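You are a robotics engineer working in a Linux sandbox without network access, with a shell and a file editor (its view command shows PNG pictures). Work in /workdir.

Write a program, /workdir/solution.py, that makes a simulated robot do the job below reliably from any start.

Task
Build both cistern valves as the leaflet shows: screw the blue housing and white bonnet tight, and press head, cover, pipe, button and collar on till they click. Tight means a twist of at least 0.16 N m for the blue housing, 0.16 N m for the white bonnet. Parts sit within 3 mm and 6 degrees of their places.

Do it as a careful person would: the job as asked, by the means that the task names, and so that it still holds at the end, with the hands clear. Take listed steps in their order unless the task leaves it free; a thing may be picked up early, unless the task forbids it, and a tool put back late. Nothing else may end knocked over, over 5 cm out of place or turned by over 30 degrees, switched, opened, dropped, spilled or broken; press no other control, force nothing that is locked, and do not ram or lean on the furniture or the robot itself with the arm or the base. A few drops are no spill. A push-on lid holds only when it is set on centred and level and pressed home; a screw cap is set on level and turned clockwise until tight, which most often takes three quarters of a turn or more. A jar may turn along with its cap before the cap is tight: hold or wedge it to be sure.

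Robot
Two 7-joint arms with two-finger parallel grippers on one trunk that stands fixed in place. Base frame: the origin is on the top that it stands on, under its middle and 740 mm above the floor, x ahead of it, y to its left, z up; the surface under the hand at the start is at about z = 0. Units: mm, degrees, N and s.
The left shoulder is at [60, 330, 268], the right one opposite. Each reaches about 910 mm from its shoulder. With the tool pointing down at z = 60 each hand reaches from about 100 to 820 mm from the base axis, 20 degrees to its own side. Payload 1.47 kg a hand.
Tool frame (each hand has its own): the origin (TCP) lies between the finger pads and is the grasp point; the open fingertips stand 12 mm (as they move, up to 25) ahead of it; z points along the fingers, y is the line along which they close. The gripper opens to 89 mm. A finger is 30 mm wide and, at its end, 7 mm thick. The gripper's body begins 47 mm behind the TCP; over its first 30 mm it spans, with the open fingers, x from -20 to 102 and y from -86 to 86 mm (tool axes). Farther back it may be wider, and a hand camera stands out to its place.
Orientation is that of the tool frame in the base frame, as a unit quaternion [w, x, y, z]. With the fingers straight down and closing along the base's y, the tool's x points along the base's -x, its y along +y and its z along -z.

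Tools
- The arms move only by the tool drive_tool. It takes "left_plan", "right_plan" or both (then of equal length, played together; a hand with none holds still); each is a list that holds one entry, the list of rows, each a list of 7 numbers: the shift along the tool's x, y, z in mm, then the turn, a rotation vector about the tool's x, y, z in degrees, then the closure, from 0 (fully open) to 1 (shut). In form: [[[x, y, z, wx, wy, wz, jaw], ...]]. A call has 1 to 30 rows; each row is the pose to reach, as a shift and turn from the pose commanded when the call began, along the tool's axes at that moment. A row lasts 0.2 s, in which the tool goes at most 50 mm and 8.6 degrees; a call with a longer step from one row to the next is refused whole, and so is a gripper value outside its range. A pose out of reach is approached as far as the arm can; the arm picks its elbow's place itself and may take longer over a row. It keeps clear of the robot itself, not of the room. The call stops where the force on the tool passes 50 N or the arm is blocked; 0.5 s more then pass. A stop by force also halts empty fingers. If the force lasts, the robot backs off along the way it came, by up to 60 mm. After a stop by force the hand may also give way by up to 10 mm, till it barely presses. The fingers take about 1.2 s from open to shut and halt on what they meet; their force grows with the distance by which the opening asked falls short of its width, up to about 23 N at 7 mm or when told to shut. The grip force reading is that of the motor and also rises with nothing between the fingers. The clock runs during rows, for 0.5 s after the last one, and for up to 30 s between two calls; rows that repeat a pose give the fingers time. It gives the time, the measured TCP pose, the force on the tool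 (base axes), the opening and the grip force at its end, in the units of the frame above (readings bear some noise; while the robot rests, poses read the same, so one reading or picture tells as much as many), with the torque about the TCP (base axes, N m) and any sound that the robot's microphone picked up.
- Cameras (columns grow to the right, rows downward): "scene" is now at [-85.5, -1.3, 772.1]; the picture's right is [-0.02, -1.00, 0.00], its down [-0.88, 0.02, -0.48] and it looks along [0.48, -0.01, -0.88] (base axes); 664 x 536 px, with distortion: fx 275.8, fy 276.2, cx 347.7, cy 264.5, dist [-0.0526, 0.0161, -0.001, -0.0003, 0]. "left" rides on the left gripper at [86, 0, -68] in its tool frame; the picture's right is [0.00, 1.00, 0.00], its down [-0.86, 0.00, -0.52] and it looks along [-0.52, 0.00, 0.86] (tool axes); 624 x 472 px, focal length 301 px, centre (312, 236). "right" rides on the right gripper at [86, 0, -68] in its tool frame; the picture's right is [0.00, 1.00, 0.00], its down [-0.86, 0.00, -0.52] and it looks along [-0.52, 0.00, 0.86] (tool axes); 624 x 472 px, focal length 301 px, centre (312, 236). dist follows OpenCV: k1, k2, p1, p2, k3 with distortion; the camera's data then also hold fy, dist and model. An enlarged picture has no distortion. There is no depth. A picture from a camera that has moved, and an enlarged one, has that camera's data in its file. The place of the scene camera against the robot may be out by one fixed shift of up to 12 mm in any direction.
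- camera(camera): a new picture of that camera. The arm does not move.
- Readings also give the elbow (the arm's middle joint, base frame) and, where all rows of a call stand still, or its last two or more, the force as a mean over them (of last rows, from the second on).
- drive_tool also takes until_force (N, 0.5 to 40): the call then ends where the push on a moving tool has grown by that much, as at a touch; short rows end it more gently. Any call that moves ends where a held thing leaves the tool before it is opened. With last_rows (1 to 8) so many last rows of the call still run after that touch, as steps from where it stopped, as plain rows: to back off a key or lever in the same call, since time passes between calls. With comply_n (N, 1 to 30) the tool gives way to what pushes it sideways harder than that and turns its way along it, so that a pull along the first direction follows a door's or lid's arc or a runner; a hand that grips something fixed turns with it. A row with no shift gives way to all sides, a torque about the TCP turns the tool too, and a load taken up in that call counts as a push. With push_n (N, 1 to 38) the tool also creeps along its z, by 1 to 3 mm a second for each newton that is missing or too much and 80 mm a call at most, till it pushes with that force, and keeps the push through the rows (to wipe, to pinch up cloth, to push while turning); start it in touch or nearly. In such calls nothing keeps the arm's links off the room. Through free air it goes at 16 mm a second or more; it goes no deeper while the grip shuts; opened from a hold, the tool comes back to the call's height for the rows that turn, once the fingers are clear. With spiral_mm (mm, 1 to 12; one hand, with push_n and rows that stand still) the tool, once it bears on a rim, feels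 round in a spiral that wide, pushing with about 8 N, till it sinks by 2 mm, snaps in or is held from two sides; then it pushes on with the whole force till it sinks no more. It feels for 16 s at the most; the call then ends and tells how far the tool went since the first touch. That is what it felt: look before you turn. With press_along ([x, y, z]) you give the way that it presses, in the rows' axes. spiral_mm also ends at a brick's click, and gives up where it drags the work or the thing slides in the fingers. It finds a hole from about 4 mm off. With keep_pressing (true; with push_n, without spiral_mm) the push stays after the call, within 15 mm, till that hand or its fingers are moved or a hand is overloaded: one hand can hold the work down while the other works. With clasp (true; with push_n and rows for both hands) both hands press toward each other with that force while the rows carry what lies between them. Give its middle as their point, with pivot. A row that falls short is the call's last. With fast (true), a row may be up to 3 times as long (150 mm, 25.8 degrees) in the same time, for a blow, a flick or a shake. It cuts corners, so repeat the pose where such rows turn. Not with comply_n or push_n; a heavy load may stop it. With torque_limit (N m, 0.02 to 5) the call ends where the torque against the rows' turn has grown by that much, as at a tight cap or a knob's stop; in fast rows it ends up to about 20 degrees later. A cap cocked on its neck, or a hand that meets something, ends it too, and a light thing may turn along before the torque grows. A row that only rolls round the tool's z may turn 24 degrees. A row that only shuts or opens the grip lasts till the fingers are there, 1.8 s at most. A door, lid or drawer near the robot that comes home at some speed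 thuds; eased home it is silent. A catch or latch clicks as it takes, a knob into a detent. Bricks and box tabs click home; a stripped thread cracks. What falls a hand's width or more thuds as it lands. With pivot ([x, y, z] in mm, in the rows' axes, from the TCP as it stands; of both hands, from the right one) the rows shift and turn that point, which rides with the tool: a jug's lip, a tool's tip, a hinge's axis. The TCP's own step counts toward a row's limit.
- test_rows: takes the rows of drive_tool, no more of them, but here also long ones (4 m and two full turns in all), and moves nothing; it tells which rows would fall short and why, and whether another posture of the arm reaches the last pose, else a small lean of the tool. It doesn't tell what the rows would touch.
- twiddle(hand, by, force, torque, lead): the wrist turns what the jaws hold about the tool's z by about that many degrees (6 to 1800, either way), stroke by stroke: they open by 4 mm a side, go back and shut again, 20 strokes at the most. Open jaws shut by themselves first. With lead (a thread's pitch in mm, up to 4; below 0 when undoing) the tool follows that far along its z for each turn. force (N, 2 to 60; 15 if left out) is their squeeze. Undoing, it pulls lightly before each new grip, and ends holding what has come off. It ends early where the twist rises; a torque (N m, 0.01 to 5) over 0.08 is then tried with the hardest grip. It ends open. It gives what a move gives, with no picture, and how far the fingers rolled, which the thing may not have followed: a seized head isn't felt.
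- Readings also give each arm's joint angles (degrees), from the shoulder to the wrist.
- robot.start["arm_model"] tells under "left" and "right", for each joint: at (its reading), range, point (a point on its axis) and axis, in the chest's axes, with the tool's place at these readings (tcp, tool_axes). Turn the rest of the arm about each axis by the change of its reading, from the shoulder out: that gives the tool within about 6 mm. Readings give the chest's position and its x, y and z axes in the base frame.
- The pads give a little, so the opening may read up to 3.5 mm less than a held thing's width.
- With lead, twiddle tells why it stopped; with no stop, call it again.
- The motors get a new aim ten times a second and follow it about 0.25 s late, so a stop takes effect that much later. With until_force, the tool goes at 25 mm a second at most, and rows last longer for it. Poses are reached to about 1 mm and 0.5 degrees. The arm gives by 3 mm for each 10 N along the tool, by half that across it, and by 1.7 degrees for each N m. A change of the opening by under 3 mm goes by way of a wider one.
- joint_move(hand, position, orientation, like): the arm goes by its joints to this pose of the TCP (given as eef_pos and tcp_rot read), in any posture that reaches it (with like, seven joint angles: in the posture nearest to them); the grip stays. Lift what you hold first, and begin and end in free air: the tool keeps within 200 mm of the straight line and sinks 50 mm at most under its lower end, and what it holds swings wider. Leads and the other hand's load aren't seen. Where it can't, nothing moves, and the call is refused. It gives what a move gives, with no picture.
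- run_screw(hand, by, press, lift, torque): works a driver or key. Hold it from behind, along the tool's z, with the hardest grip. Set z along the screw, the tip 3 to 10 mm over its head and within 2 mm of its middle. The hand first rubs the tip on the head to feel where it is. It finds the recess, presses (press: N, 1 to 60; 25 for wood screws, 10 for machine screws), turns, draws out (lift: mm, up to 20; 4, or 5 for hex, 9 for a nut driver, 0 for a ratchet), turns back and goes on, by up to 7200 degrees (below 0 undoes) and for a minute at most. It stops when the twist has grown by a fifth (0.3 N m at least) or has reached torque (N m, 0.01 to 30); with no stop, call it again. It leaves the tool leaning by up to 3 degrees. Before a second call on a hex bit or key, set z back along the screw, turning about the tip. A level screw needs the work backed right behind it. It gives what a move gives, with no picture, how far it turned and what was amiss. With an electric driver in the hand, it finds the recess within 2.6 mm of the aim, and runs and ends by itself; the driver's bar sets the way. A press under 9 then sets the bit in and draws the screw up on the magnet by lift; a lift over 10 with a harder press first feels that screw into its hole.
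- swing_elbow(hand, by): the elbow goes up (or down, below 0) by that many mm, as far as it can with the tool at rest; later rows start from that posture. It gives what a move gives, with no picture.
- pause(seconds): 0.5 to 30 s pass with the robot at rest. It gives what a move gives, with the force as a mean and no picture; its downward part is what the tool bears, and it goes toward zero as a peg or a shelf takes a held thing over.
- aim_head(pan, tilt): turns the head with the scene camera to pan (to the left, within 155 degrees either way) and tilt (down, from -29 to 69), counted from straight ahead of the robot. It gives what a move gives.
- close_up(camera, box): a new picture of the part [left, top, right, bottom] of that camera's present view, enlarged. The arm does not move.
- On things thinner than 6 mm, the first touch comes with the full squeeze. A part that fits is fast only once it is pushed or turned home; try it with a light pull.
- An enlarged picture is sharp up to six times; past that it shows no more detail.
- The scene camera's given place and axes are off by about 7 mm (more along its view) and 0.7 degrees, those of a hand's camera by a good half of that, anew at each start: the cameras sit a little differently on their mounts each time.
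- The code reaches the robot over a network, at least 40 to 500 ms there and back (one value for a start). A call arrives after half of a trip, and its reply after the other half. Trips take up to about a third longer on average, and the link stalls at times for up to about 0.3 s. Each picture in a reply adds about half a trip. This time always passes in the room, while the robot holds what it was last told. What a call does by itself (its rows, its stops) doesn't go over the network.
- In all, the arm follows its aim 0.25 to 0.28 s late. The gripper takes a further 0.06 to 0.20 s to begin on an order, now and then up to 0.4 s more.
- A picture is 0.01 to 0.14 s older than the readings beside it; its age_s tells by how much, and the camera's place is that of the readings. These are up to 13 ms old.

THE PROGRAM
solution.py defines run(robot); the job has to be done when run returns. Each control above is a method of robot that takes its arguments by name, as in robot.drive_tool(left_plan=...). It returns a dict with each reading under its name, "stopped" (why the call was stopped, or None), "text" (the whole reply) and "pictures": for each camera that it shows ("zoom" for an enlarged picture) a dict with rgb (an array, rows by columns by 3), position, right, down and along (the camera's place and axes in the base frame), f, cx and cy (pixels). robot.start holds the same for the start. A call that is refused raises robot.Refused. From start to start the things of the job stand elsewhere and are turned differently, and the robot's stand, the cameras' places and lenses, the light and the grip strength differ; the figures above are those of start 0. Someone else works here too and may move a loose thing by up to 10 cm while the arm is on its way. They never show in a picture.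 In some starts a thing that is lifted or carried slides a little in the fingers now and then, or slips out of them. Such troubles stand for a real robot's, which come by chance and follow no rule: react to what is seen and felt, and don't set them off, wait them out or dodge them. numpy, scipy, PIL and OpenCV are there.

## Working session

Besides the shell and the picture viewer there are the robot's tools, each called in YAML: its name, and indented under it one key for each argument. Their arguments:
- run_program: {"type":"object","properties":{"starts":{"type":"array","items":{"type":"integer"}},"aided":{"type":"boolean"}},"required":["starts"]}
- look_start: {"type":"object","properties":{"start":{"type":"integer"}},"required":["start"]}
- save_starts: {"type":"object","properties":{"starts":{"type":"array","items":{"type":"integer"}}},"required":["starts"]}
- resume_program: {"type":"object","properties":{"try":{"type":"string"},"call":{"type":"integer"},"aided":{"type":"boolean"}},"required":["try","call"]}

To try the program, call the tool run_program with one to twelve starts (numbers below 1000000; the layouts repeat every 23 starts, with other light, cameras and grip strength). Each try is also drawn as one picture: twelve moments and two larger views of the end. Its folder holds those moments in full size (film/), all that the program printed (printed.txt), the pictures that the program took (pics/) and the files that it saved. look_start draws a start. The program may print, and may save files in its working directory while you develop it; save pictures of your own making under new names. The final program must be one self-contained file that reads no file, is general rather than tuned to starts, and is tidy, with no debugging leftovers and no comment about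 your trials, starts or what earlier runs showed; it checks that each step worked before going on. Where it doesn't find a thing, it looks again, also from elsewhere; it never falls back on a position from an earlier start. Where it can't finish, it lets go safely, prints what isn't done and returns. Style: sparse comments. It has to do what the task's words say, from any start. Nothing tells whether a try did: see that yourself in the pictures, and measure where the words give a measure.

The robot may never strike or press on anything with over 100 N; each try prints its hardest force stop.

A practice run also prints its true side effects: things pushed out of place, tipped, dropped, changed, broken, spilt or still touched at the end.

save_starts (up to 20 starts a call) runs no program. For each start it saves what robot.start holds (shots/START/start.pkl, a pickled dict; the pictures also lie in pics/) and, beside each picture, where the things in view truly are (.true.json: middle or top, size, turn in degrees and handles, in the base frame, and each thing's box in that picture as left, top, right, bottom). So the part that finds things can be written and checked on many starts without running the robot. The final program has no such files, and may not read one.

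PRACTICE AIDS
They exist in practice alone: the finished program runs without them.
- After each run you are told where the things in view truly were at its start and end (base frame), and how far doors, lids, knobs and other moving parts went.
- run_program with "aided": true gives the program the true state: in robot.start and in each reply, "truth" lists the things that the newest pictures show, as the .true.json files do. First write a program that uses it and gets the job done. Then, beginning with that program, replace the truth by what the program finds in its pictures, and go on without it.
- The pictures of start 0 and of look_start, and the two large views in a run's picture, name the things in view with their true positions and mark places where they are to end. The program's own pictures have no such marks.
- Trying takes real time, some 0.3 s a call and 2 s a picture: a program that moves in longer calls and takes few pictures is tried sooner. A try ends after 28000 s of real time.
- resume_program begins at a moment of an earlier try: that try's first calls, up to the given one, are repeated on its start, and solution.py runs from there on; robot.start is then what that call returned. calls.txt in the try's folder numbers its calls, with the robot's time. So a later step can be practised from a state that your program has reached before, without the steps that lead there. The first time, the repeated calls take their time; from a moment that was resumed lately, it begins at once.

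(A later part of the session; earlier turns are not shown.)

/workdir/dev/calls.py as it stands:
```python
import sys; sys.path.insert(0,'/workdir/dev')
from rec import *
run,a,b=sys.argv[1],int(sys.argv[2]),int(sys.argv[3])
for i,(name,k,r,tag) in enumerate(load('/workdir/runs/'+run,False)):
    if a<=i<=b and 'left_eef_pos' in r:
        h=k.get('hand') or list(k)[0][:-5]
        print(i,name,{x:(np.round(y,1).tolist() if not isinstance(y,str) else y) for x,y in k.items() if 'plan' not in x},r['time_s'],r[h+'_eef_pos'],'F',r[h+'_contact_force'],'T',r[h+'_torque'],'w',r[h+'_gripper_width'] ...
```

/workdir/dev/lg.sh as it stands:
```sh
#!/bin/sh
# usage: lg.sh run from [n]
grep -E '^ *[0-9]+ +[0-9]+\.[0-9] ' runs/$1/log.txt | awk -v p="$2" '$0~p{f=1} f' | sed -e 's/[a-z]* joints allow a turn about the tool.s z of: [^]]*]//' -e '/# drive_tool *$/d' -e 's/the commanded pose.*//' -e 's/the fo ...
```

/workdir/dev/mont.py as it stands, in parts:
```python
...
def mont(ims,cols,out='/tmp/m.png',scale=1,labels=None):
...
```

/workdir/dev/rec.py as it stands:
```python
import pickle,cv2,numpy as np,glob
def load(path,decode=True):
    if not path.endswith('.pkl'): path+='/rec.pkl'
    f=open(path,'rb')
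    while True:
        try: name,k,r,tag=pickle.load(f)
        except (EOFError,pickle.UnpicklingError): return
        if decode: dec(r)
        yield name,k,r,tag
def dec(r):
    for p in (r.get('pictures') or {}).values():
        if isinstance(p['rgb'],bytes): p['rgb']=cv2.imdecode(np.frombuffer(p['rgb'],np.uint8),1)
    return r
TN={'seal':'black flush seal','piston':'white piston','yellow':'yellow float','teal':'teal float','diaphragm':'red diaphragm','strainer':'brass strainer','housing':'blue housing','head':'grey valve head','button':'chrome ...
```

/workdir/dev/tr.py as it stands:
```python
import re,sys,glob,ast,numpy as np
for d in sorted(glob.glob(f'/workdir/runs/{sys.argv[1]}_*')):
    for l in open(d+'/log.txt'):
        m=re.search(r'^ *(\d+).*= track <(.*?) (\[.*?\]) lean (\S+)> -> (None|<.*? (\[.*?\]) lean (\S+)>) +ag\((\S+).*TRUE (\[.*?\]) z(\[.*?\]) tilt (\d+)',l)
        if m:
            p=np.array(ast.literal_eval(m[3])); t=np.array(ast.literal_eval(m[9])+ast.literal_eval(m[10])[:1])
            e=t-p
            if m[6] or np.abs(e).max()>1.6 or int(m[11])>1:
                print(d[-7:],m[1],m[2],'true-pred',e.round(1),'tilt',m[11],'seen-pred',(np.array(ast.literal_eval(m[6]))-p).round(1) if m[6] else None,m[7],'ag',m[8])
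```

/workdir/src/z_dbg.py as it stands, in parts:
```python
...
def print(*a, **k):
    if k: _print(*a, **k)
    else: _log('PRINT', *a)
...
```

run_program:
  starts: [1,3,4,5,6,7,8,12]
  aided: true

```text
start 1: the program ran to its end; ended at 745 s after 416 calls; force stops 0; side effects: none; picture: runs/019_start1/film.png
truly, at the start (base frame, mm): black flush seal middle [389.0, 238.0, 5.0], turned 178.0 degrees; white piston middle [402.0, 491.0, 44.0], turned 34.0 degrees; orange push rod middle [420.0, 128.0, 59.0], turned -90.0 degrees; button spring middle [520.0, 60.0, 11.0], turned -82.0 degrees; teal float middle [501.0, 233.0, 23.0], turned -58.0 degrees; brass strainer middle [203.0, 170.0, 17.0], turned 152.0 degrees; red diaphragm middle [104.0, -74.0, 5.0], turned -14.0 degrees; blue housing middle [410.0, 394.0, 59.0], turned 150.0 degrees; grey valve head middle [168.0, 255.0, 15.0], turned -50.0 degrees; chrome push button middle [291.0, 603.0, 9.0], turned -129.0 degrees; button collar middle [303.0, 484.0, 21.0], turned 89.0 degrees; white bonnet middle [301.0, -24.0, 23.0], turned 44.0 degrees; green cover middle [461.0, -26.0, 9.0], turned 104.0 degrees; purple refill pipe middle [318.0, -111.0, 30.0], turned 112.0 degrees; leaflet middle [675.0, 247.0, 133.0], turned -86.0 degrees
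truly, at the end (base frame, mm): button spring middle [294.0, 259.0, 181.0], turned -69.0 degrees; teal float middle [294.0, 155.0, 83.0], turned -83.0 degrees; blue housing middle [295.0, 260.0, 89.0], turned 131.0 degrees; grey valve head middle [295.0, 260.0, 155.0], turned -81.0 degrees; chrome push button middle [291.0, 603.0, 9.0], turned -129.0 degrees; button collar middle [303.0, 484.0, 21.0], turned 89.0 degrees; white bonnet middle [295.0, 155.0, 156.0], turned 74.0 degrees; green cover middle [295.0, 155.0, 178.0], turned 108.0 degrees; purple refill pipe middle [295.0, 100.0, 60.0], turned 133.0 degrees
2 undone

start 3: the program ran to its end; ended at 922 s after 438 calls; force stops 0; side effects: none; picture: runs/019_start3/film.png
truly, at the start (base frame, mm): black flush seal middle [213.0, 555.0, 5.0], turned 55.0 degrees; white piston middle [354.0, 360.0, 44.0], turned -174.0 degrees; yellow float middle [228.0, 300.0, 15.0], turned -45.0 degrees; orange push rod middle [320.0, 28.0, 59.0], turned -90.0 degrees; button spring middle [175.0, -94.0, 11.0], turned 80.0 degrees; teal float middle [25.0, -136.0, 23.0], turned -55.0 degrees; brass strainer middle [294.0, -241.0, 17.0], turned -67.0 degrees; red diaphragm middle [372.0, 167.0, 5.0], turned 169.0 degrees; blue housing middle [8.0, 171.0, 59.0], turned 160.0 degrees; grey valve head middle [108.0, 189.0, 15.0], turned -62.0 degrees; button collar middle [313.0, 545.0, 21.0], turned 109.0 degrees; white bonnet middle [397.0, 39.0, 23.0], turned 22.0 degrees; green cover middle [264.0, -146.0, 9.0], turned 168.0 degrees; purple refill pipe middle [96.0, -62.0, 30.0], turned -81.0 degrees; leaflet middle [570.0, 52.0, 133.0], turned -92.0 degrees
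truly, at the end (base frame, mm): teal float middle [194.0, 56.0, 83.0], turned -145.0 degrees; blue housing middle [195.0, 160.0, 89.0], turned -132.0 degrees; grey valve head middle [195.0, 160.0, 155.0], turned -23.0 degrees; chrome push button middle [195.0, 160.0, 202.0], turned -167.0 degrees; button collar middle [195.0, 160.0, 181.0], turned 16.0 degrees; white bonnet middle [195.0, 55.0, 156.0], turned 52.0 degrees; green cover middle [195.0, 55.0, 178.0], turned -164.0 degrees; purple refill pipe middle [195.0, 0.0, 60.0], turned 146.0 degrees
0 undone

start 4: the program ran to its end; ended at 815 s after 387 calls; force stops 0; side effects: none; picture: runs/019_start4/film.png
truly, at the start (base frame, mm): black flush seal middle [67.0, 122.0, 5.0], turned 53.0 degrees; white piston middle [138.0, 20.0, 44.0], turned -87.0 degrees; yellow float middle [366.0, 104.0, 15.0], turned 104.0 degrees; orange push rod middle [420.0, -72.0, 59.0], turned -90.0 degrees; button spring middle [436.0, 68.0, 11.0], turned -107.0 degrees; teal float middle [169.0, -140.0, 23.0], turned 175.0 degrees; brass strainer middle [379.0, -151.0, 17.0], turned 41.0 degrees; red diaphragm middle [448.0, 214.0, 5.0], turned 135.0 degrees; blue housing middle [362.0, 192.0, 59.0], turned 122.0 degrees; grey valve head middle [416.0, 291.0, 15.0], turned -113.0 degrees; chrome push button middle [512.0, -167.0, 9.0], turned -45.0 degrees; button collar middle [410.0, 410.0, 21.0], turned -67.0 degrees; white bonnet middle [369.0, 11.0, 23.0], turned -157.0 degrees; green cover middle [185.0, -325.0, 9.0], turned 178.0 degrees; purple refill pipe middle [225.0, 47.0, 30.0], turned -4.0 degrees; leaflet middle [692.0, -55.0, 133.0], turned -102.0 degrees
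truly, at the end (base frame, mm): teal float middle [294.0, -45.0, 83.0], turned 175.0 degrees; blue housing middle [295.0, 60.0, 89.0], turned 105.0 degrees; grey valve head middle [295.0, 60.0, 155.0], turned -156.0 degrees; chrome push button middle [295.0, 60.0, 202.0], turned -5.0 degrees; button collar middle [295.0, 60.0, 181.0], turned -129.0 degrees; white bonnet middle [295.0, -45.0, 156.0], turned 107.0 degrees; green cover middle [295.0, -45.0, 178.0], turned -74.0 degrees; purple refill pipe middle [295.0, -100.0, 60.0], turned 124.0 degrees
0 undone

start 5: the program ran to its end; ended at 843 s after 412 calls; force stops 0; side effects: none; picture: runs/019_start5/film.png
truly, at the start (base frame, mm): black flush seal middle [176.0, 300.0, 5.0], turned 166.0 degrees; white piston middle [379.0, 456.0, 44.0], turned -37.0 degrees; yellow float middle [217.0, 63.0, 15.0], turned -136.0 degrees; orange push rod middle [420.0, -72.0, 59.0], turned -90.0 degrees; button spring middle [182.0, 155.0, 11.0], turned -139.0 degrees; teal float middle [460.0, -239.0, 23.0], turned -32.0 degrees; brass strainer middle [369.0, -267.0, 17.0], turned 171.0 degrees; red diaphragm middle [493.0, -59.0, 5.0], turned -108.0 degrees; blue housing middle [266.0, 383.0, 59.0], turned -132.0 degrees; grey valve head middle [255.0, 195.0, 15.0], turned -162.0 degrees; chrome push button middle [424.0, 288.0, 9.0], turned -164.0 degrees; button collar middle [352.0, 271.0, 21.0], turned -172.0 degrees; white bonnet middle [130.0, -116.0, 23.0], turned -4.0 degrees; green cover middle [137.0, 15.0, 9.0], turned 0.0 degrees; purple refill pipe middle [358.0, 83.0, 30.0], turned 21.0 degrees; leaflet middle [685.0, 73.0, 133.0], turned -91.0 degrees
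truly, at the end (base frame, mm): teal float middle [294.0, -46.0, 83.0], turned 4.0 degrees; blue housing middle [295.0, 60.0, 89.0], turned 174.0 degrees; grey valve head middle [295.0, 60.0, 155.0], turned -177.0 degrees; chrome push button middle [295.0, 60.0, 202.0], turned -156.0 degrees; button collar middle [295.0, 60.0, 181.0], turned 150.0 degrees; white bonnet middle [295.0, -45.0, 156.0], turned -24.0 degrees; green cover middle [295.0, -45.0, 178.0], turned 18.0 degrees; purple refill pipe middle [295.0, -100.0, 60.0], turned -37.0 degrees
0 undone

start 6: the program ran to its end; ended at 830 s after 438 calls; force stops 1, the hardest at 50 N; side effects: none; picture: runs/019_start6/film.png
truly, at the start (base frame, mm): black flush seal middle [254.0, 74.0, 5.0], turned -83.0 degrees; white piston middle [345.0, 118.0, 44.0], turned 118.0 degrees; yellow float middle [215.0, 281.0, 15.0], turned -170.0 degrees; orange push rod middle [420.0, -172.0, 59.0], turned -90.0 degrees; button spring middle [169.0, -233.0, 11.0], turned -81.0 degrees; teal float middle [208.0, -70.0, 23.0], turned -87.0 degrees; brass strainer middle [382.0, -28.0, 17.0], turned -45.0 degrees; red diaphragm middle [424.0, -334.0, 5.0], turned 155.0 degrees; blue housing middle [360.0, 212.0, 59.0], turned -6.0 degrees; grey valve head middle [114.0, 174.0, 15.0], turned 56.0 degrees; chrome push button middle [563.0, 255.0, 9.0], turned 57.0 degrees; button collar middle [201.0, 155.0, 21.0], turned 98.0 degrees; white bonnet middle [451.0, -7.0, 23.0], turned -14.0 degrees; green cover middle [296.0, -329.0, 9.0], turned 162.0 degrees; purple refill pipe middle [357.0, -127.0, 30.0], turned 118.0 degrees
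truly, at the end (base frame, mm): teal float middle [295.0, -144.0, 83.0], turned -123.0 degrees; blue housing middle [295.0, -40.0, 89.0], turned -33.0 degrees; grey valve head middle [295.0, -40.0, 155.0], turned -11.0 degrees; chrome push button middle [295.0, -40.0, 202.0], turned 8.0 degrees; button collar middle [295.0, -40.0, 181.0], turned 92.0 degrees; white bonnet middle [295.0, -145.0, 156.0], turned 129.0 degrees; green cover middle [295.0, -145.0, 178.0], turned -160.0 degrees; purple refill pipe middle [295.0, -200.0, 60.0], turned 60.0 degrees
0 undone

start 7: the simulator could not run this start; take another

start 8: the program ran to its end; ended at 677 s after 405 calls; force stops 0; side effects: none; picture: runs/019_start8/film.png
truly, at the start (base frame, mm): black flush seal middle [217.0, 135.0, 5.0], turned -8.0 degrees; white piston middle [436.0, 135.0, 44.0], turned 45.0 degrees; yellow float middle [166.0, -64.0, 15.0], turned -95.0 degrees; orange push rod middle [370.0, -222.0, 59.0], turned -90.0 degrees; button spring middle [341.0, -359.0, 11.0], turned -140.0 degrees; teal float middle [91.0, -200.0, 23.0], turned 151.0 degrees; brass strainer middle [361.0, -62.0, 17.0], turned 156.0 degrees; red diaphragm middle [315.0, -418.0, 5.0], turned -167.0 degrees; blue housing middle [187.0, 270.0, 59.0], turned -99.0 degrees; grey valve head middle [396.0, 278.0, 15.0], turned 27.0 degrees; chrome push button middle [112.0, 161.0, 9.0], turned -41.0 degrees; button collar middle [207.0, 38.0, 21.0], turned 144.0 degrees; white bonnet middle [450.0, -137.0, 23.0], turned 179.0 degrees; green cover middle [378.0, -497.0, 9.0], turned 135.0 degrees; purple refill pipe middle [459.0, -218.0, 30.0], turned -28.0 degrees; leaflet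 middle [629.0, -98.0, 133.0], turned -92.0 degrees
truly, at the end (base frame, mm): teal float middle [244.0, -195.0, 83.0], turned 170.0 degrees; blue housing middle [245.0, -90.0, 89.0], turned 98.0 degrees; grey valve head middle [245.0, -90.0, 155.0], turned -31.0 degrees; chrome push button middle [245.0, -90.0, 202.0], turned 27.0 degrees; button collar middle [245.0, -90.0, 181.0], turned 146.0 degrees; white bonnet middle [245.0, -195.0, 156.0], turned -164.0 degrees; green cover middle [245.0, -195.0, 178.0], turned -160.0 degrees; purple refill pipe middle [245.0, -250.0, 60.0], turned -155.0 degrees
0 undone

start 12: the program ran to its end; ended at 880 s after 455 calls; force stops 0; side effects: none; picture: runs/019_start12/film.png
truly, at the start (base frame, mm): black flush seal middle [204.0, 330.0, 5.0], turned 105.0 degrees; white piston middle [382.0, 50.0, 44.0], turned 169.0 degrees; yellow float middle [76.0, 195.0, 15.0], turned -49.0 degrees; orange push rod middle [420.0, -22.0, 59.0], turned -90.0 degrees; button spring middle [291.0, 212.0, 11.0], turned -43.0 degrees; teal float middle [191.0, -297.0, 23.0], turned 79.0 degrees; brass strainer middle [272.0, -100.0, 17.0], turned -96.0 degrees; red diaphragm middle [440.0, 49.0, 5.0], turned -178.0 degrees; blue housing middle [403.0, 193.0, 59.0], turned -60.0 degrees; grey valve head middle [335.0, 327.0, 15.0], turned 74.0 degrees; chrome push button middle [416.0, 323.0, 9.0], turned 151.0 degrees; button collar middle [239.0, 478.0, 21.0], turned 52.0 degrees; white bonnet middle [410.0, -205.0, 23.0], turned 83.0 degrees; green cover middle [321.0, -129.0, 9.0], turned -122.0 degrees; purple refill pipe middle [160.0, -36.0, 30.0], turned -16.0 degrees
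truly, at the end (base frame, mm): 
1 undone
```

```bash
cd /workdir; cat > dev/sum.sh <<'E'
#!/bin/sh
for d in runs/$1_*; do [ -f $d/log.txt ] || continue; echo "== $d: $(grep -E 'heard|> step' $d/log.txt | grep -oE 'step \w+|heard: [a-z, ]*' | sed 's/step //; s/heard: /*/' | tr '\n' ' ') spirals $(grep -c spiral_mm $d/log.txt) circles $(grep -c '> circle' $d/log.txt)"; grep -E 'PRINT|Error|leant|would meet.*approached|out of reach' $d/log.txt | grep -v 'Both valves' | cut -c1-190; done
E
chmod +x dev/sum.sh; dev/sum.sh 019; python3 dev/tr.py 019; ls runs/019_start7; cat runs/019_start7/printed.txt 2>/dev/null | tail -5
```

```text
== runs/019_start1: seal teal strainer piston diaphragm yellow bonnet housing cover *snap  head *snap  pipe *snap rod spring button button button button button button button button button  spirals 2 circles 6
 353  655.0 PRINT button: the button is not where it was
 368  675.9 PRINT button: the button is not where it was
 383  696.9 PRINT button: the button is not where it was
 398  718.2 PRINT button: the button is not where it was
 413  739.1 PRINT button: the button is not where it was
 416  744.5 PRINT Not done: button, collar
== runs/019_start12: seal teal strainer piston diaphragm yellow bonnet housing cover *snap head *snap  pipe *snap  rod spring button *snap collar *thud  collar collar collar collar collar collar collar collar  spirals 3 circles 6
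 374  755.6 PRINT collar: stopped in row 13 (left hand): the held thing left the tool; the commanded pose is now the measured one
 390  778.7 PRINT collar: the collar has shifted
 400  791.1 PRINT collar: the collar has left the fingers
 421  824.0 PRINT collar: the collar has left the fingers
 442  857.0 PRINT collar: the collar has left the fingers
 455  880.1 PRINT Not done: collar
== runs/019_start3: seal teal strainer piston diaphragm yellow bonnet housing cover *snap head *snap pipe *snap  rod spring button *thud  button button *snap collar *snap  spirals 0 circles 3
 271  652.5   # drive_tool left hand out of reach, approached as far as the arm can: row 1 (row 1: joint 2, 4 at its end (1 is at the shoulder); short by 3.0 mm and 1.0 degrees)
 377  827.8 PRINT button: stopped in row 11 (left hand): the held thing left the tool; the commanded pose is now the measured one
== runs/019_start4: seal teal strainer piston diaphragm yellow bonnet housing cover *snap  head *snap pipe *snap  rod spring button *snap collar *snap  spirals 2 circles 2
== runs/019_start5: seal teal strainer piston diaphragm yellow bonnet housing cover *snap head *snap  pipe pipe pipe *snap rod spring button *snap collar *snap  spirals 1 circles 3
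 288  627.3 PRINT pipe: stopped in row 4 (right hand): the held thing left the tool; the commanded pose is now the measured one
== runs/019_start6: seal teal teal teal strainer piston diaphragm yellow bonnet housing cover *snap head *snap pipe pipe pipe *snap  rod spring button *snap collar *snap   spirals 1 circles 3
  92  141.3 PRINT teal float: the teal float is not where it was
 309  657.7 PRINT pipe: stopped in row 3 (right hand): the force on the tool passed its limit at 50 N (the readings are from after the stop); the commanded pose is now the measured one
 327  680.1 PRINT pipe: the pipe has shifted
== runs/019_start7: seal teal strainer piston diaphragm yellow bonnet housing cover cover cover cover cover cover cover cover cover  spirals 1 circles 2
 235  521.5 PRINT cover: no grip on the cover was found
 236  553.2 PRINT cover: no grip on the cover was found
 236  553.2 PRINT cover: no grip on the cover was found
 236  553.2 PRINT cover: no grip on the cover was found
 236  553.2 PRINT cover: no grip on the cover was found
 236  553.2 PRINT cover: no grip on the cover was found
 236  553.2 PRINT cover: no grip on the cover was found
 236  553.2 PRINT cover: no grip on the cover was found
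 236  553.2 PRINT cover: no grip on the cover was found
    if _S['out'] and _time.time() - _S['rec'].t0 > 2400: raise SystemError('dev time cap')
SystemError: dev time cap
== runs/019_start8: seal teal strainer piston diaphragm yellow bonnet housing housing cover *snap head *snap pipe *snap rod spring button *snap collar *snap  spirals 0 circles 3
_start1 115 strainer true-pred [ 0.1  0.4 -0.8] tilt 2 seen-pred None None ag 0.57
_start1 264 head true-pred [ 0.1 -0.9 -2.4] tilt 6 seen-pred None None ag 0.57
start12 263 head true-pred [ 0.3  0.6 -1.6] tilt 3 seen-pred None None ag 0.65
_start3 105 teal float true-pred [ 1.7 -2.1 -2.7] tilt 1 seen-pred [ 2.3 -1.9 -3. ] 0.1 ag 0.64
_start4 99 teal float true-pred [-0.3 -1.6 -0.5] tilt 0 seen-pred None None ag 0.72
_start5 160 diaphragm true-pred [-0.3 -0.6  0.1] tilt 2 seen-pred None None ag 0.53
_start5 246 cover true-pred [ 0.2  0.9 -0.3] tilt 0 seen-pred [ 0.   0.  -1.5] 0.2 ag 0.36
_start5 364 spring true-pred [-0.9 -1.7  0.2] tilt 0 seen-pred None None ag 0.60
_start6 314 pipe true-pred [  2.2   5.  -11.1] tilt 20 seen-pred None None ag 0.24
_start6 345 pipe true-pred [-1.6 -0.2 -1. ] tilt 0 seen-pred None None ag 0.74
_start6 368 rod true-pred [ 0.7 -2.2 -0.7] tilt 0 seen-pred None None ag 0.75
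_start7 161 diaphragm true-pred [ 0.  -0.9 -0.2] tilt 2 seen-pred None None ag 0.70
_start8 267 cover true-pred [ 0.3 -0.9 -0.2] tilt 0 seen-pred [ 0.   0.  -1.5] 0.4 ag 0.46
log.txt
pics
printed.txt
rec.pkl
solution.py
CRASH
7 undone
```

```bash
cd /workdir; dev/lg.sh 019_start7 'step cover' 14 250; python3 - <<'E'
import sys; sys.path.insert(0,'dev')
from rec import *
for i,(name,k,r,tag) in enumerate(load('runs/019_start7',False)):
    if i>230: print(i,name,str(r.get('refused') or r.get('text'))[-150:].replace('\n',' | '))
E
dev/lg.sh 019_start1 'step button' 22 220
```

```text
 235  521.5 > step cover
 235  521.5  = picking <cover [360.5, -77.8, 0.0] lean 0.0> post -> None refusals 0 (134s)
 235  521.5  = picking <cover [360.5, -77.8, 0.0] lean 0.0> stand -> None refusals 0 (163s)
 235  521.5 ! step no grip on the cover was found
 235  521.5 PRINT cover: no grip on the cover was found
 235  521.5 > recover
 236  553.2 > step cover
 236  553.2  = picking <cover [360.5, -77.8, 0.0] lean 0.0> post -> None refusals 0 (103s)
 236  553.2  = picking <cover [360.5, -77.8, 0.0] lean 0.0> stand -> None refusals 0 (89s)
 236  553.2 ! step no grip on the cover was found
 236  553.2 PRINT cover: no grip on the cover was found
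 236  553.2 > recover
 236  553.2 > step cover
 236  553.2  = picking <cover [360.5, -77.8, 0.0] lean 0.0> post -> None refusals 0 (93s)
231 twiddle ition: [0.2, -0.0, 267.9] | chest axes: [[1.0, 0.0, 0.0], [0.0, 1.0, 0.0], [0.0, 0.0, 1.0]] | head pan, tilt: [3.4, 61.5] | fingers rolled: 720.0 | strokes: 5
232 twiddle  1.0, 0.0], [0.0, 0.0, 1.0]] | head pan, tilt: [3.4, 61.5] | fingers rolled: 338.0 | strokes: 4 | stopped: the twist at the wrist rose to the torque asked for
233 drive_tool s z of: [160.0, -230.0] | chest position: [0.2, -0.0, 267.9] | chest axes: [[1.0, 0.0, 0.0], [0.0, 1.0, 0.0], [0.0, 0.0, 1.0]] | head pan, tilt: [3.4, 61.5]
234 drive_tool s z of: [160.0, -230.0] | chest position: [0.2, -0.0, 267.9] | chest axes: [[1.0, 0.0, 0.0], [0.0, 1.0, 0.0], [0.0, 0.0, 1.0]] | head pan, tilt: [3.4, 61.5]
235 close_up 1.81 times; it has an f, cx and cy of its own
236 drive_tool s z of: [160.0, -230.0] | chest position: [0.2, -0.0, 267.9] | chest axes: [[1.0, 0.0, 0.0], [0.0, 1.0, 0.0], [0.0, 0.0, 1.0]] | head pan, tilt: [3.4, 61.5]
 348  649.5 > step button
 350  649.5   = placing <hold left [0.0, 0.0, 27.4] 0.0> post -> <move <hold left [0.0, 0.0, 27.4] 0.0> ([294.2, 260.7, 220.4] 93.51 0.00) open 46 c2> refusals 0 
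 350  649.5  = picking <button [290.3, 603.6, 0.0] lean 0.0> post -> <move <hold left [0.0, 0.0, 27.4] 0.0> ([290.3, 603.6, 27.4] 159.91 0.00) open 46 c2> refusals 0 
 350  649.5  > pick <move <hold left [0.0, 0.0, 27.4] 0.0> ([290.3, 603.6, 27.4] 159.91 0.00) open 46 c2> .
 353  655.0   = confirm <button [290.3, 603.6, 0.0] lean 0.0> -> None  ag(0.61 0.16 1.00) TRUE [291.0, 603.0] z[0.0, 18.0] tilt 0 
 353  655.0  ! pick the button is not where it was
 353  655.0 ! step the button is not where it was
 353  655.0 PRINT button: the button is not where it was
 353  655.0 > recover
 354  657.2 > step button
 354  657.2  > search button
 354  657.2   > circle left [290.3, 603.6, 8.4] 310
 363  668.8   < circle -> (. . .)  (16s)
 363  668.8   = find button (. . .) -> True <button [291.2, 602.7, 0.0] lean 0.0> ag(0.89 0.52 3.00) TRUE [291.0, 603.0] z[0.0, 18.0] tilt 0 
 363  668.8 > step button
 365  668.8   = placing <hold left [0.0, 0.0, 27.4] 0.0> post -> <move <hold left [0.0, 0.0, 27.4] 0.0> ([294.2, 260.7, 220.4] 93.51 0.00) open 46 c2> refusals 0 
 365  668.8  = picking <button [291.2, 602.7, 0.0] lean 0.0> post -> <move <hold left [0.0, 0.0, 27.4] 0.0> ([291.2, 602.7, 27.4] 159.70 0.00) open 46 c2> refusals 0 (4s)
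 365  668.8  > pick <move <hold left [0.0, 0.0, 27.4] 0.0> ([291.2, 602.7, 27.4] 159.70 0.00) open 46 c2> .
 368  675.9   = confirm <button [291.2, 602.7, 0.0] lean 0.0> -> None  ag(0.77 0.10 1.00) TRUE [291.0, 603.0] z[0.0, 18.0] tilt 0 
 368  675.9  ! pick the button is not where it was
 368  675.9 ! step the button is not where it was
 368  675.9 PRINT button: the button is not where it was
```

```bash
cd /workdir; dev/lg.sh 019_start12 'step collar' 46 230 | grep -v circle
```

```text
 362  737.1 > step collar
 364  737.1   = placing <hold left [0.0, 0.0, 46.5] 0.0> post -> <move <hold left [0.0, 0.0, 46.5] 0.0> ([295.6, 109.3, 206.5] 66.87 0.00) open 68 c2> refusals 0 
 364  737.1  = picking <collar [239.4, 477.6, 0.0] lean 0.0> post -> <move <hold left [0.0, 0.0, 46.5] 0.0> ([239.4, 477.6, 46.5] 149.45 0.00) open 68 c2> refusals 0 
 364  737.1  > pick <move <hold left [0.0, 0.0, 46.5] 0.0> ([239.4, 477.6, 46.5] 149.45 0.00) open 68 c2> .
 367  743.2   = confirm <collar [239.4, 477.6, 0.0] lean 0.0> -> <collar [239.6, 477.4, 0.0] lean 0.0>  ag(0.83 0.35 1.00) TRUE [239.0, 478.0] z[0.0, 42.0] tilt 0 
 371  749.8  < pick -> None <collar [239.6, 477.4, -0.0] lean 0.1> F[0.5, 0.0, 0.2] w51.4 g21.2 (6s)
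 372  751.9  > fit
 373  751.9   = placing <hold left [-0.1, 0.0, 46.5] -0.4> post -> <move <hold left [-0.1, 0.0, 46.5] -0.4> ([295.4, 109.0, 206.5] 66.87 -0.39) open 68 c2> refusals 0 
 374  755.6   # drive_tool heard: thud | stopped in row 13 (left hand): the held thing left the tool; 
 374  755.6  ! fit stopped in row 13 (left hand): the held thing left the tool; 
 374  755.6 ! step stopped in row 13 (left hand): the held thing left the tool; 
 374  755.6 PRINT collar: stopped in row 13 (left hand): the held thing left the tool; 
 374  755.6 > recover
 376  759.1 > step collar
 376  759.1  > search collar
 385  772.2   = find collar (. . .) -> True <collar [350.9, 427.5, 0.0] lean 0.0> ag(0.61 0.70 2.00) TRUE [350.0, 433.0] z[0.0, 42.0] tilt 180 
 385  772.2 > step collar
 387  772.2   = placing <hold left [0.0, 0.0, 46.5] 0.0> post -> <move <hold left [0.0, 0.0, 46.5] 0.0> ([295.6, 109.3, 206.5] 66.87 0.00) open 68 c2> refusals 0 
 387  772.2  = picking <collar [350.9, 427.5, 0.0] lean 0.0> post -> <move <hold left [0.0, 0.0, 46.5] 0.0> ([350.9, 427.5, 46.5] 128.52 0.00) open 68 c2> refusals 0 
 387  772.2  > pick <move <hold left [0.0, 0.0, 46.5] 0.0> ([350.9, 427.5, 46.5] 128.52 0.00) open 68 c2> .
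 390  778.7   = confirm <collar [350.9, 427.5, 0.0] lean 0.0> -> <collar [351.1, 431.9, 0.0] lean 0.0>  ag(0.48 0.44 1.00) TRUE [350.0, 433.0] z[0.0, 42.0] tilt 180 
 390  778.7  ! pick the collar has shifted
 390  778.7 ! step the collar has shifted
 390  778.7 PRINT collar: the collar has shifted
 390  778.7 > recover
 391  781.7 > step collar
 393  781.7   = placing <hold left [0.0, 0.0, 46.5] 0.0> post -> <move <hold left [0.0, 0.0, 46.5] 0.0> ([295.6, 109.3, 206.5] 66.87 0.00) open 68 c2> refusals 0 
 393  781.7  = picking <collar [351.1, 431.9, 0.0] lean 0.0> post -> <move <hold left [0.0, 0.0, 46.5] 0.0> ([351.1, 431.9, 46.5] 129.29 0.00) open 68 c2> refusals 0 
 393  781.7  > pick <move <hold left [0.0, 0.0, 46.5] 0.0> ([351.1, 431.9, 46.5] 129.29 0.00) open 68 c2> .
 396  784.9   = confirm <collar [351.1, 431.9, 0.0] lean 0.0> -> <collar [351.1, 431.5, 0.0] lean 0.0>  ag(0.48 0.43 1.00) TRUE [350.0, 433.0] z[0.0, 42.0] tilt 180 
 400  791.1  ! pick the collar has left the fingers
 400  791.1 ! step the collar has left the fingers
 400  791.1 PRINT collar: the collar has left the fingers
 400  791.1 > recover
 403  796.2 > step collar
 403  796.2  > search collar
 412  809.5   = find collar (. . .) -> True <collar [353.4, 433.8, 0.0] lean 0.0> ag(0.77 0.60 3.00) TRUE [350.0, 433.0] z[0.0, 42.0] tilt 180 
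 412  809.5 > step collar
 414  809.5   = placing <hold left [0.0, 0.0, 46.5] 0.0> post -> <move <hold left [0.0, 0.0, 46.5] 0.0> ([295.6, 109.3, 206.5] 66.87 0.00) open 68 c2> refusals 0 
 414  809.5  = picking <collar [353.4, 433.8, 0.0] lean 0.0> post -> <move <hold left [0.0, 0.0, 46.5] 0.0> ([353.4, 433.8, 46.5] 129.49 0.00) open 68 c2> refusals 0 
 414  809.5  > pick <move <hold left [0.0, 0.0, 46.5] 0.0> ([353.4, 433.8, 46.5] 129.49 0.00) open 68 c2> .
 417  817.3   = confirm <collar [353.4, 433.8, 0.0] lean 0.0> -> <collar [351.0, 431.8, 0.0] lean 0.0>  ag(0.48 0.43 1.00) TRUE [350.0, 433.0] z[0.0, 42.0] tilt 180 
```

```bash
cd /workdir; grep -E '= find (cover|rod|pipe|bonnet|head|spring|button)|calibrate' runs/019_start7/log.txt | cut -c1-170; dev/lg.sh 019_start6 'step pipe' 30 230 | grep -v circle; cat dev/mont.py; ls runs/019_start7/pics | head -3; ls runs/019_start1/pics | sed -n '60,64p'
```

```text
  62   86.5 = calibrate [18] -> None [-1.94, -2.83, 0.39, -0.06, -0.13, -0.16] [2.48, 1.61, 2.18, -0.16, -0.12, -0.12][294.3, -49.8, 14.6]-0.09 
  62   86.5 = find cover [12] False -> True <cover [360.5, -77.7, 0.0] lean 0.0> ag(0.88 0.69 7.28) TRUE [363.0, -78.0] z[0.0, 18.0] tilt 0 
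  62   86.5 = find pipe [12] False -> True <pipe [514.8, -36.4, 0.0] lean 0.0> ag(0.89 0.87 6.93) TRUE [516.0, -36.0] z[0.0, 60.0] tilt 0 
  62   86.5 = find rod [12] False -> True <rod [419.1, -121.6, 6.0] lean 0.0> ag(0.86 0.76 6.60) TRUE [420.0, -122.0] z[6.0, 112.0] tilt 0 
  62   86.5 = find head [12] False -> True <head [397.5, 283.1, 0.0] lean 0.0> ag(0.94 0.78 8.57) TRUE [398.0, 283.0] z[0.0, 30.0] tilt 0 
  62   86.5 = find bonnet [12] False -> True <bonnet [384.0, -287.0, 0.0] lean 0.0> ag(0.90 0.78 8.36) TRUE [385.0, -287.0] z[0.0, 46.0] tilt 0 
  62   86.5 = find spring [12] False -> True <spring [212.9, -145.5, 0.0] lean 0.0> ag(0.64 0.82 8.00) TRUE [215.0, -145.0] z[0.0, 22.0] tilt 0 
  62   86.5 = find button [12] False -> True <button [302.7, 373.4, 0.0] lean 0.0> ag(0.89 0.43 6.77) TRUE [303.0, 374.0] z[0.0, 18.0] tilt 0 
  62   86.5 = calibrate [18] -> None [-1.74, -2.87, 0.72, -0.07, -0.1, -0.16] [2.16, 1.76, 2.47, -0.19, -0.18, -0.12][294.3, -49.7, 14.6]-0.09 (9s)
 297  616.7 > step pipe
 301  645.2   = placing <hold right [7.9, 0.0, 62.5] -12.0> post -> <move <hold right [7.9, 0.0, 62.5] -12.0> ([298.9, -203.0, 92.8] -220.96 -12.00) open 34 c2> refusals 0 
 301  645.2  = picking <pipe [357.3, -126.8, 0.0] lean 0.0> post -> <move <hold right [7.9, 0.0, 62.5] -12.0> ([362.1, -124.6, 62.8] -155.65 -12.00) open 34 c2> refusals 0 (59s)
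 301  645.2  > pick <move <hold right [7.9, 0.0, 62.5] -12.0> ([362.1, -124.6, 62.8] -155.65 -12.00) open 34 c2> .
 304  651.1   = confirm <pipe [357.3, -126.8, 0.0] lean 0.0> -> <pipe [357.6, -126.5, 0.0] lean 0.0>  ag(0.88 0.60 1.00) TRUE [357.0, -127.0] z[0.0, 60.0] tilt 0 
 308  656.6  < pick -> None <pipe [358.0, -127.3, 0.0] lean 0.4> F[0.0, 0.7, -0.5] w18.4 g27.7 (10s)
 309  657.7  # drive_tool stopped in row 3 (right hand): the force on the tool passed its limit at 50 N (the readings are from after the stop); 
 309  657.7 ! step stopped in row 3 (right hand): the force on the tool passed its limit at 50 N (the readings are from after the stop); 
 309  657.7 PRINT pipe: stopped in row 3 (right hand): the force on the tool passed its limit at 50 N (the readings are from after the stop); 
 309  657.7 > recover
 310  659.1  > set_down stand
 312  661.0   = placing <hold right [7.7, -0.0, 62.6] -12.2> stand -> <move <hold right [7.7, -0.0, 62.6] -12.2> ([463.1, -415.2, 62.8] -122.68 -12.19) open 34 c2> refusals 0 (3s)
 314  664.9   = track <pipe [461.8, -422.0, 21.1] lean 0.1> -> None  ag(0.24 0.38 1.00) TRUE [464.0, -417.0] z[10.0, 78.0] tilt 20 
 315  667.5   # drive_tool stopped in row 6 (right hand): UNTIL; 
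 318  671.5 > step pipe
 319  671.5   = placing <hold right [0.0, 0.0, 60.2] 0.0> post -> None refusals 0 
 320  671.5   = placing <hold right [-5.0, 0.0, 60.2] 0.0> post -> None refusals 0 
 321  671.5   = placing <hold right [5.0, 0.0, 60.2] 0.0> post -> None refusals 0 
 322  671.5   = placing <hold right [0.0, 0.0, 70.2] 0.0> post -> None refusals 0 
 324  671.5   = placing <hold right [7.9, 0.0, 62.5] -12.0> post -> <move <hold right [7.9, 0.0, 62.5] -12.0> ([298.9, -203.0, 92.8] -220.96 -12.00) open 34 c2> refusals 0 
 324  671.5  = picking <pipe [459.4, -418.9, 0.0] lean 0.0> post -> <move <hold right [7.9, 0.0, 62.5] -12.0> ([462.2, -414.5, 62.8] -122.55 -12.00) open 34 c2> refusals 0 (14s)
 324  671.5  > pick <move <hold right [7.9, 0.0, 62.5] -12.0> ([462.2, -414.5, 62.8] -122.55 -12.00) open 34 c2> .
 327  680.1   = confirm <pipe [459.4, -418.9, 0.0] lean 0.0> -> <pipe [467.0, -405.8, 0.0] lean 0.0>  ag(0.78 0.63 1.00) TRUE [468.0, -405.0] z[0.0, 60.0] tilt 0 
 327  680.1  ! pick the pipe has shifted
 327  680.1 ! step the pipe has shifted
 327  680.1 PRINT pipe: the pipe has shifted
 327  680.1 > recover
 328  682.4 > step pipe
 329  682.4   = placing <hold right [0.0, 0.0, 60.2] 0.0> post -> None refusals 0 
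 330  682.4   = placing <hold right [-5.0, 0.0, 60.2] 0.0> post -> None refusals 0 
import sys,pickle,numpy as np,cv2
def mont(ims,cols,out='/tmp/m.png',scale=1,labels=None):
    h=max(i.shape[0] for i in ims); w=max(i.shape[1] for i in ims)
    rows=(len(ims)+cols-1)//cols
    M=np.zeros((rows*h,cols*w,3),np.uint8)
    for k,i in enumerate(ims):
        i=np.ascontiguousarray(i).copy()
        if labels: cv2.putText(i,str(labels[k]),(4,16),0,0.55,(255,0,255),1)
        M[k//cols*h:k//cols*h+i.shape[0],k%cols*w:k%cols*w+i.shape[1]]=i
    if scale!=1: M=cv2.resize(M,None,fx=scale,fy=scale,interpolation=cv2.INTER_AREA if scale<1 else cv2.INTER_CUBIC)
    cv2.imwrite(out,M[...,::-1])
if __name__=='__main__':
    L=pickle.load(open(sys.argv[1],'rb'))
    pat=sys.argv[2] if len(sys.argv)>2 else ''
    import re
    L=[l for l in L if 'pic' in l and re.search(pat,l['tag'])]
    mont([l['pic']['rgb'] for l in L],int(sys.argv[3]) if len(sys.argv)>3 else 3,labels=[l['tag'] for l in L],scale=float(sys.argv[4]) if len(sys.argv)>4 else 1)
000_left.json
000_left.png
000_right.json
128_left.png
129_zoom.json
129_zoom.png
138_zoom.json
138_zoom.png
```

```bash
cd /workdir; cat > dev/pic.py <<'E'
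"""pic.py cols scale run:call ... -> /tmp/m.png"""
import sys; sys.path.insert(0,'/workdir/dev')
from rec import *; from mont import mont
ims=[];lab=[]
for a in sys.argv[3:]:
    run,ids=a.split(':'); ids=[int(x) for x in ids.split(',')]; got={}
    for i,(name,k,r,tag) in enumerate(load('/workdir/runs/'+run,False)):
        if r.get('pictures'):
            for w in ids:
                if i<=w: got[w]=(i,r)
        if i>max(ids): break
    for w in ids:
        i,r=got[w]; dec(r); ims.append(list(r['pictures'].values())[0]['rgb']); lab.append(f'{run} {i}')
mont(ims,int(sys.argv[1]),scale=float(sys.argv[2]),labels=lab)
E
python3 dev/pic.py 3 0.75 019_start7:44,52 019_start1:353 019_start6:303,304 019_start12:390; python3 dev/calls.py 019_start6 305 310 | cut -c1-200
```

```text
305 drive_tool {} 653.1 [363.9, -125.6, 75.3] F [0.2, -0.1, 0.2] T [-0.01, -0.03, 0.0] w 34.2 []
306 drive_tool {'until_force': 12} 654.2 [362.7, -124.4, 64.2] F [0.0, 0.6, -0.3] T [0.0, 0.0, 0.01] w 34.2 []
307 drive_tool {} 655.2 [362.8, -124.7, 62.6] F [-0.1, 0.2, -0.5] T [0.03, -0.04, 0.04] w 34.2 []
308 drive_tool {} 656.6 [363.0, -124.5, 62.8] F [0.0, 0.7, -0.5] T [-0.01, 0.0, 0.0] w 18.4 []
309 drive_tool {} 657.7 [357.0, -127.0, 77.4] F [2.2, 0.4, -2.1] T [0.01, -0.16, -0.02] w 17.5 ['stopped in row 3 (right hand): the force on the tool passed its limit at 50 N (the reading']
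310 drive_tool {} 659.1 [356.2, -127.0, 77.3] F [2.4, 0.9, -1.8] T [0.0, -0.14, 0.03] w 17.5 []
```

View /tmp/m.png

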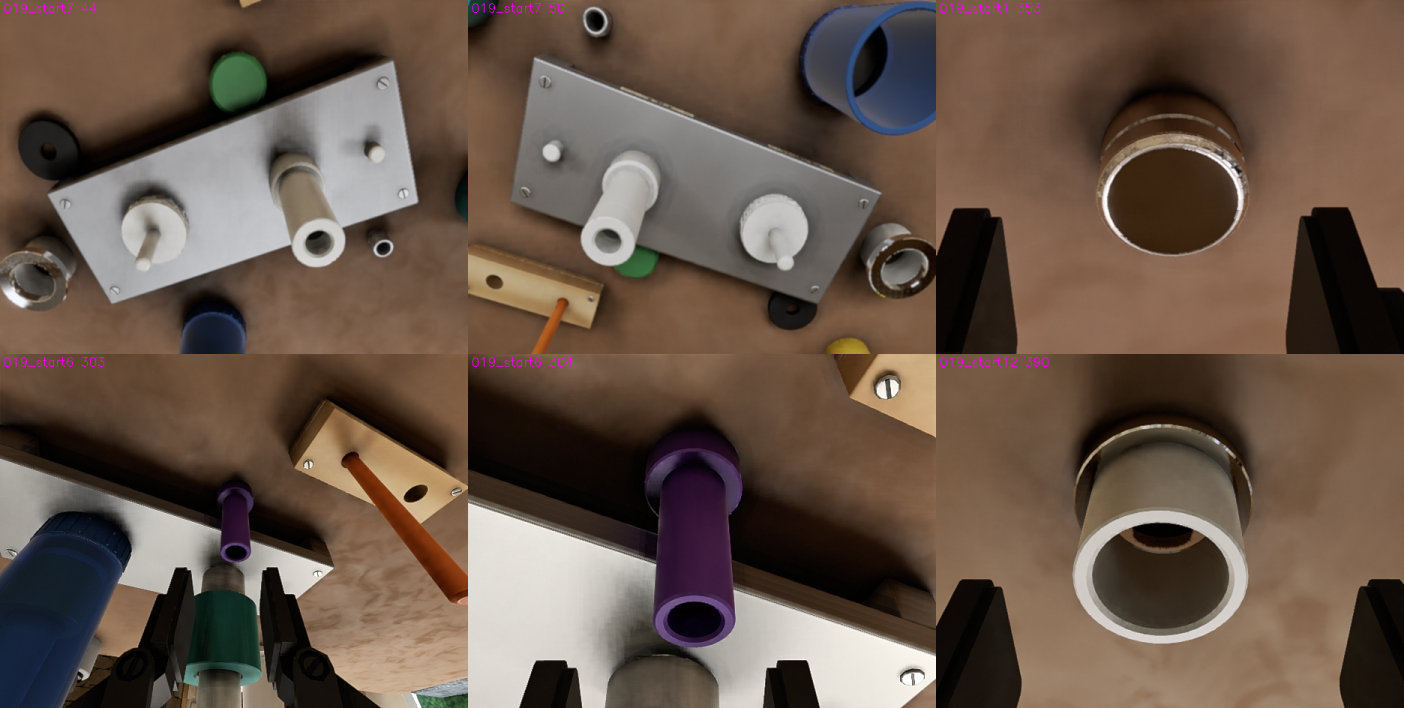

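```bash
cd /workdir; python3 - <<'E'
import pickle,numpy as np
T=pickle.load(open('dev/truth.pkl','rb'))
print(type(T),len(T)); k=list(T)[0] if isinstance(T,dict) else 0; print(k,str(T[k])[:900])
E
ls shots | tr '\n' ' '
```

```text
<class 'dict'> 20
0 {'black flush seal': {'name': 'black flush seal', 'centre': [287.0, 101.0, 5.0], 'size': [43.0, 43.0, 9.0], 'yaw': -165.0, 'tilt': 0, 'foot_top_z': [0.0, 9.0], 'box': [524, 63, 558, 101]}, 'white piston': {'name': 'white piston', 'centre': [448.0, 224.0, 44.0], 'size': [42.0, 42.0, 87.0], 'yaw': 44.0, 'tilt': 0, 'foot_top_z': [0.0, 87.0], 'box': [560, 187, 624, 235]}, 'yellow float': {'name': 'yellow float', 'centre': [362.0, 196.0, 15.0], 'size': [43.0, 43.0, 30.0], 'yaw': 129.0, 'tilt': 0, 'foot_top_z': [0.0, 30.0], 'box': [566, 127, 618, 164]}, 'orange push rod': {'name': 'orange push rod', 'centre': [420.0, -122.0, 59.0], 'size': [8.0, 8.0, 106.0], 'yaw': -90.0, 'tilt': 0, 'foot_top_z': [6.0, 112.0], 'box': [351, 184, 367, 218]}, 'button spring': {'name': 'button spring', 'centre': [388.0, 100.0, 11.0], 'size': [16.0, 16.0, 22.0], 'yaw': 39.0, 'tilt': 0, 'foot_top_z': [0.0, 22.0], 'b
0 1 10 11 12 13 14 15 16 17 18 19 2 3 4 5 6 7 8 9 
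```

```bash
cd /workdir; python3 - <<'E'
import pickle,numpy as np
T=pickle.load(open('dev/truth.pkl','rb'))
for s in sorted(T):
    t=T[s]; rod=t['orange push rod']['centre']; c=np.array([rod[0]-125,rod[1]+72]); out=[]
    for n,v in t.items():
        if n in('leaflet','orange push rod') or 'size' not in v: continue
        d=abs(np.array(v['centre'][:2])-c)-[50,125]; g=np.linalg.norm(np.maximum(d,0))+min(d.max(),0)-v['size'][0]/2
        d2=abs(np.array(v['centre'][:2])-[rod[0],rod[1]+28])-[18,56]; g2=np.linalg.norm(np.maximum(d2,0))-v['size'][0]/2
        if g<14: out.append(f"{n.split()[-1]} {(np.array(v['centre'][:2])-c).tolist()} gap {g:.0f} rack {g2:.0f}")
    print(s,c,len(t),out)
E
python3 dev/pic.py 2 1 019_start7:5,20 >/dev/null
```

```text
0 [295. -50.] 16 ['seal [-8.0, 151.0] gap 4 rack 159', 'cover [76.0, 6.0] gap 7 rack 12']
1 [295. 200.] 15 []
2 [295.   0.] 16 []
3 [195. 100.] 15 ['head [-87.0, 89.0] gap 8 rack 180']
4 [295.   0.] 16 ['float [71.0, 104.0] gap -0 rack 77', 'bonnet [74.0, 11.0] gap 3 rack 12', 'pipe [-70.0, 47.0] gap 6 rack 167']
5 [295.   0.] 16 ['float [-78.0, 63.0] gap 6 rack 170', 'pipe [63.0, 83.0] gap -0 rack 70']
6 [ 295. -100.] 15 ['float [-87.0, 30.0] gap 10 rack 168', 'pipe [62.0, -27.0] gap -2 rack 32']
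7 [295. -50.] 16 ['seal [72.0, 117.0] gap 0 rack 89', 'cover [68.0, -28.0] gap -1 rack 20']
8 [ 245. -150.] 16 ['float [-79.0, 86.0] gap 8 rack 179']
9 [245. 150.] 16 ['spring [-62.0, 139.0] gap 10 rack 203', 'strainer [24.0, -131.0] gap 0 rack 83', 'pipe [-71.0, -96.0] gap 8 rack 164']
10 [ 295. -100.] 15 ['button [9.0, 143.0] gap 3 rack 149']
11 [295. -50.] 16 ['piston [-49.0, 146.0] gap 0 rack 185']
12 [295.  50.] 15 []
13 [295. 200.] 16 ['cover [81.0, 1.0] gap 12 rack 7']
14 [245. -50.] 16 ['housing [83.0, 53.0] gap 4 rack 19', 'pipe [68.0, -28.0] gap 4 rack 26']
15 [245. 150.] 15 ['head [76.0, 135.0] gap -1 rack 98']
16 [ 295. -100.] 16 ['bonnet [-73.0, -104.0] gap 2 rack 159']
17 [295.   0.] 16 ['pipe [-64.0, -145.0] gap 11 rack 163']
18 [295.   0.] 16 []
19 [ 295. -100.] 15 ['cover [-72.0, -1.0] gap 3 rack 160']
```

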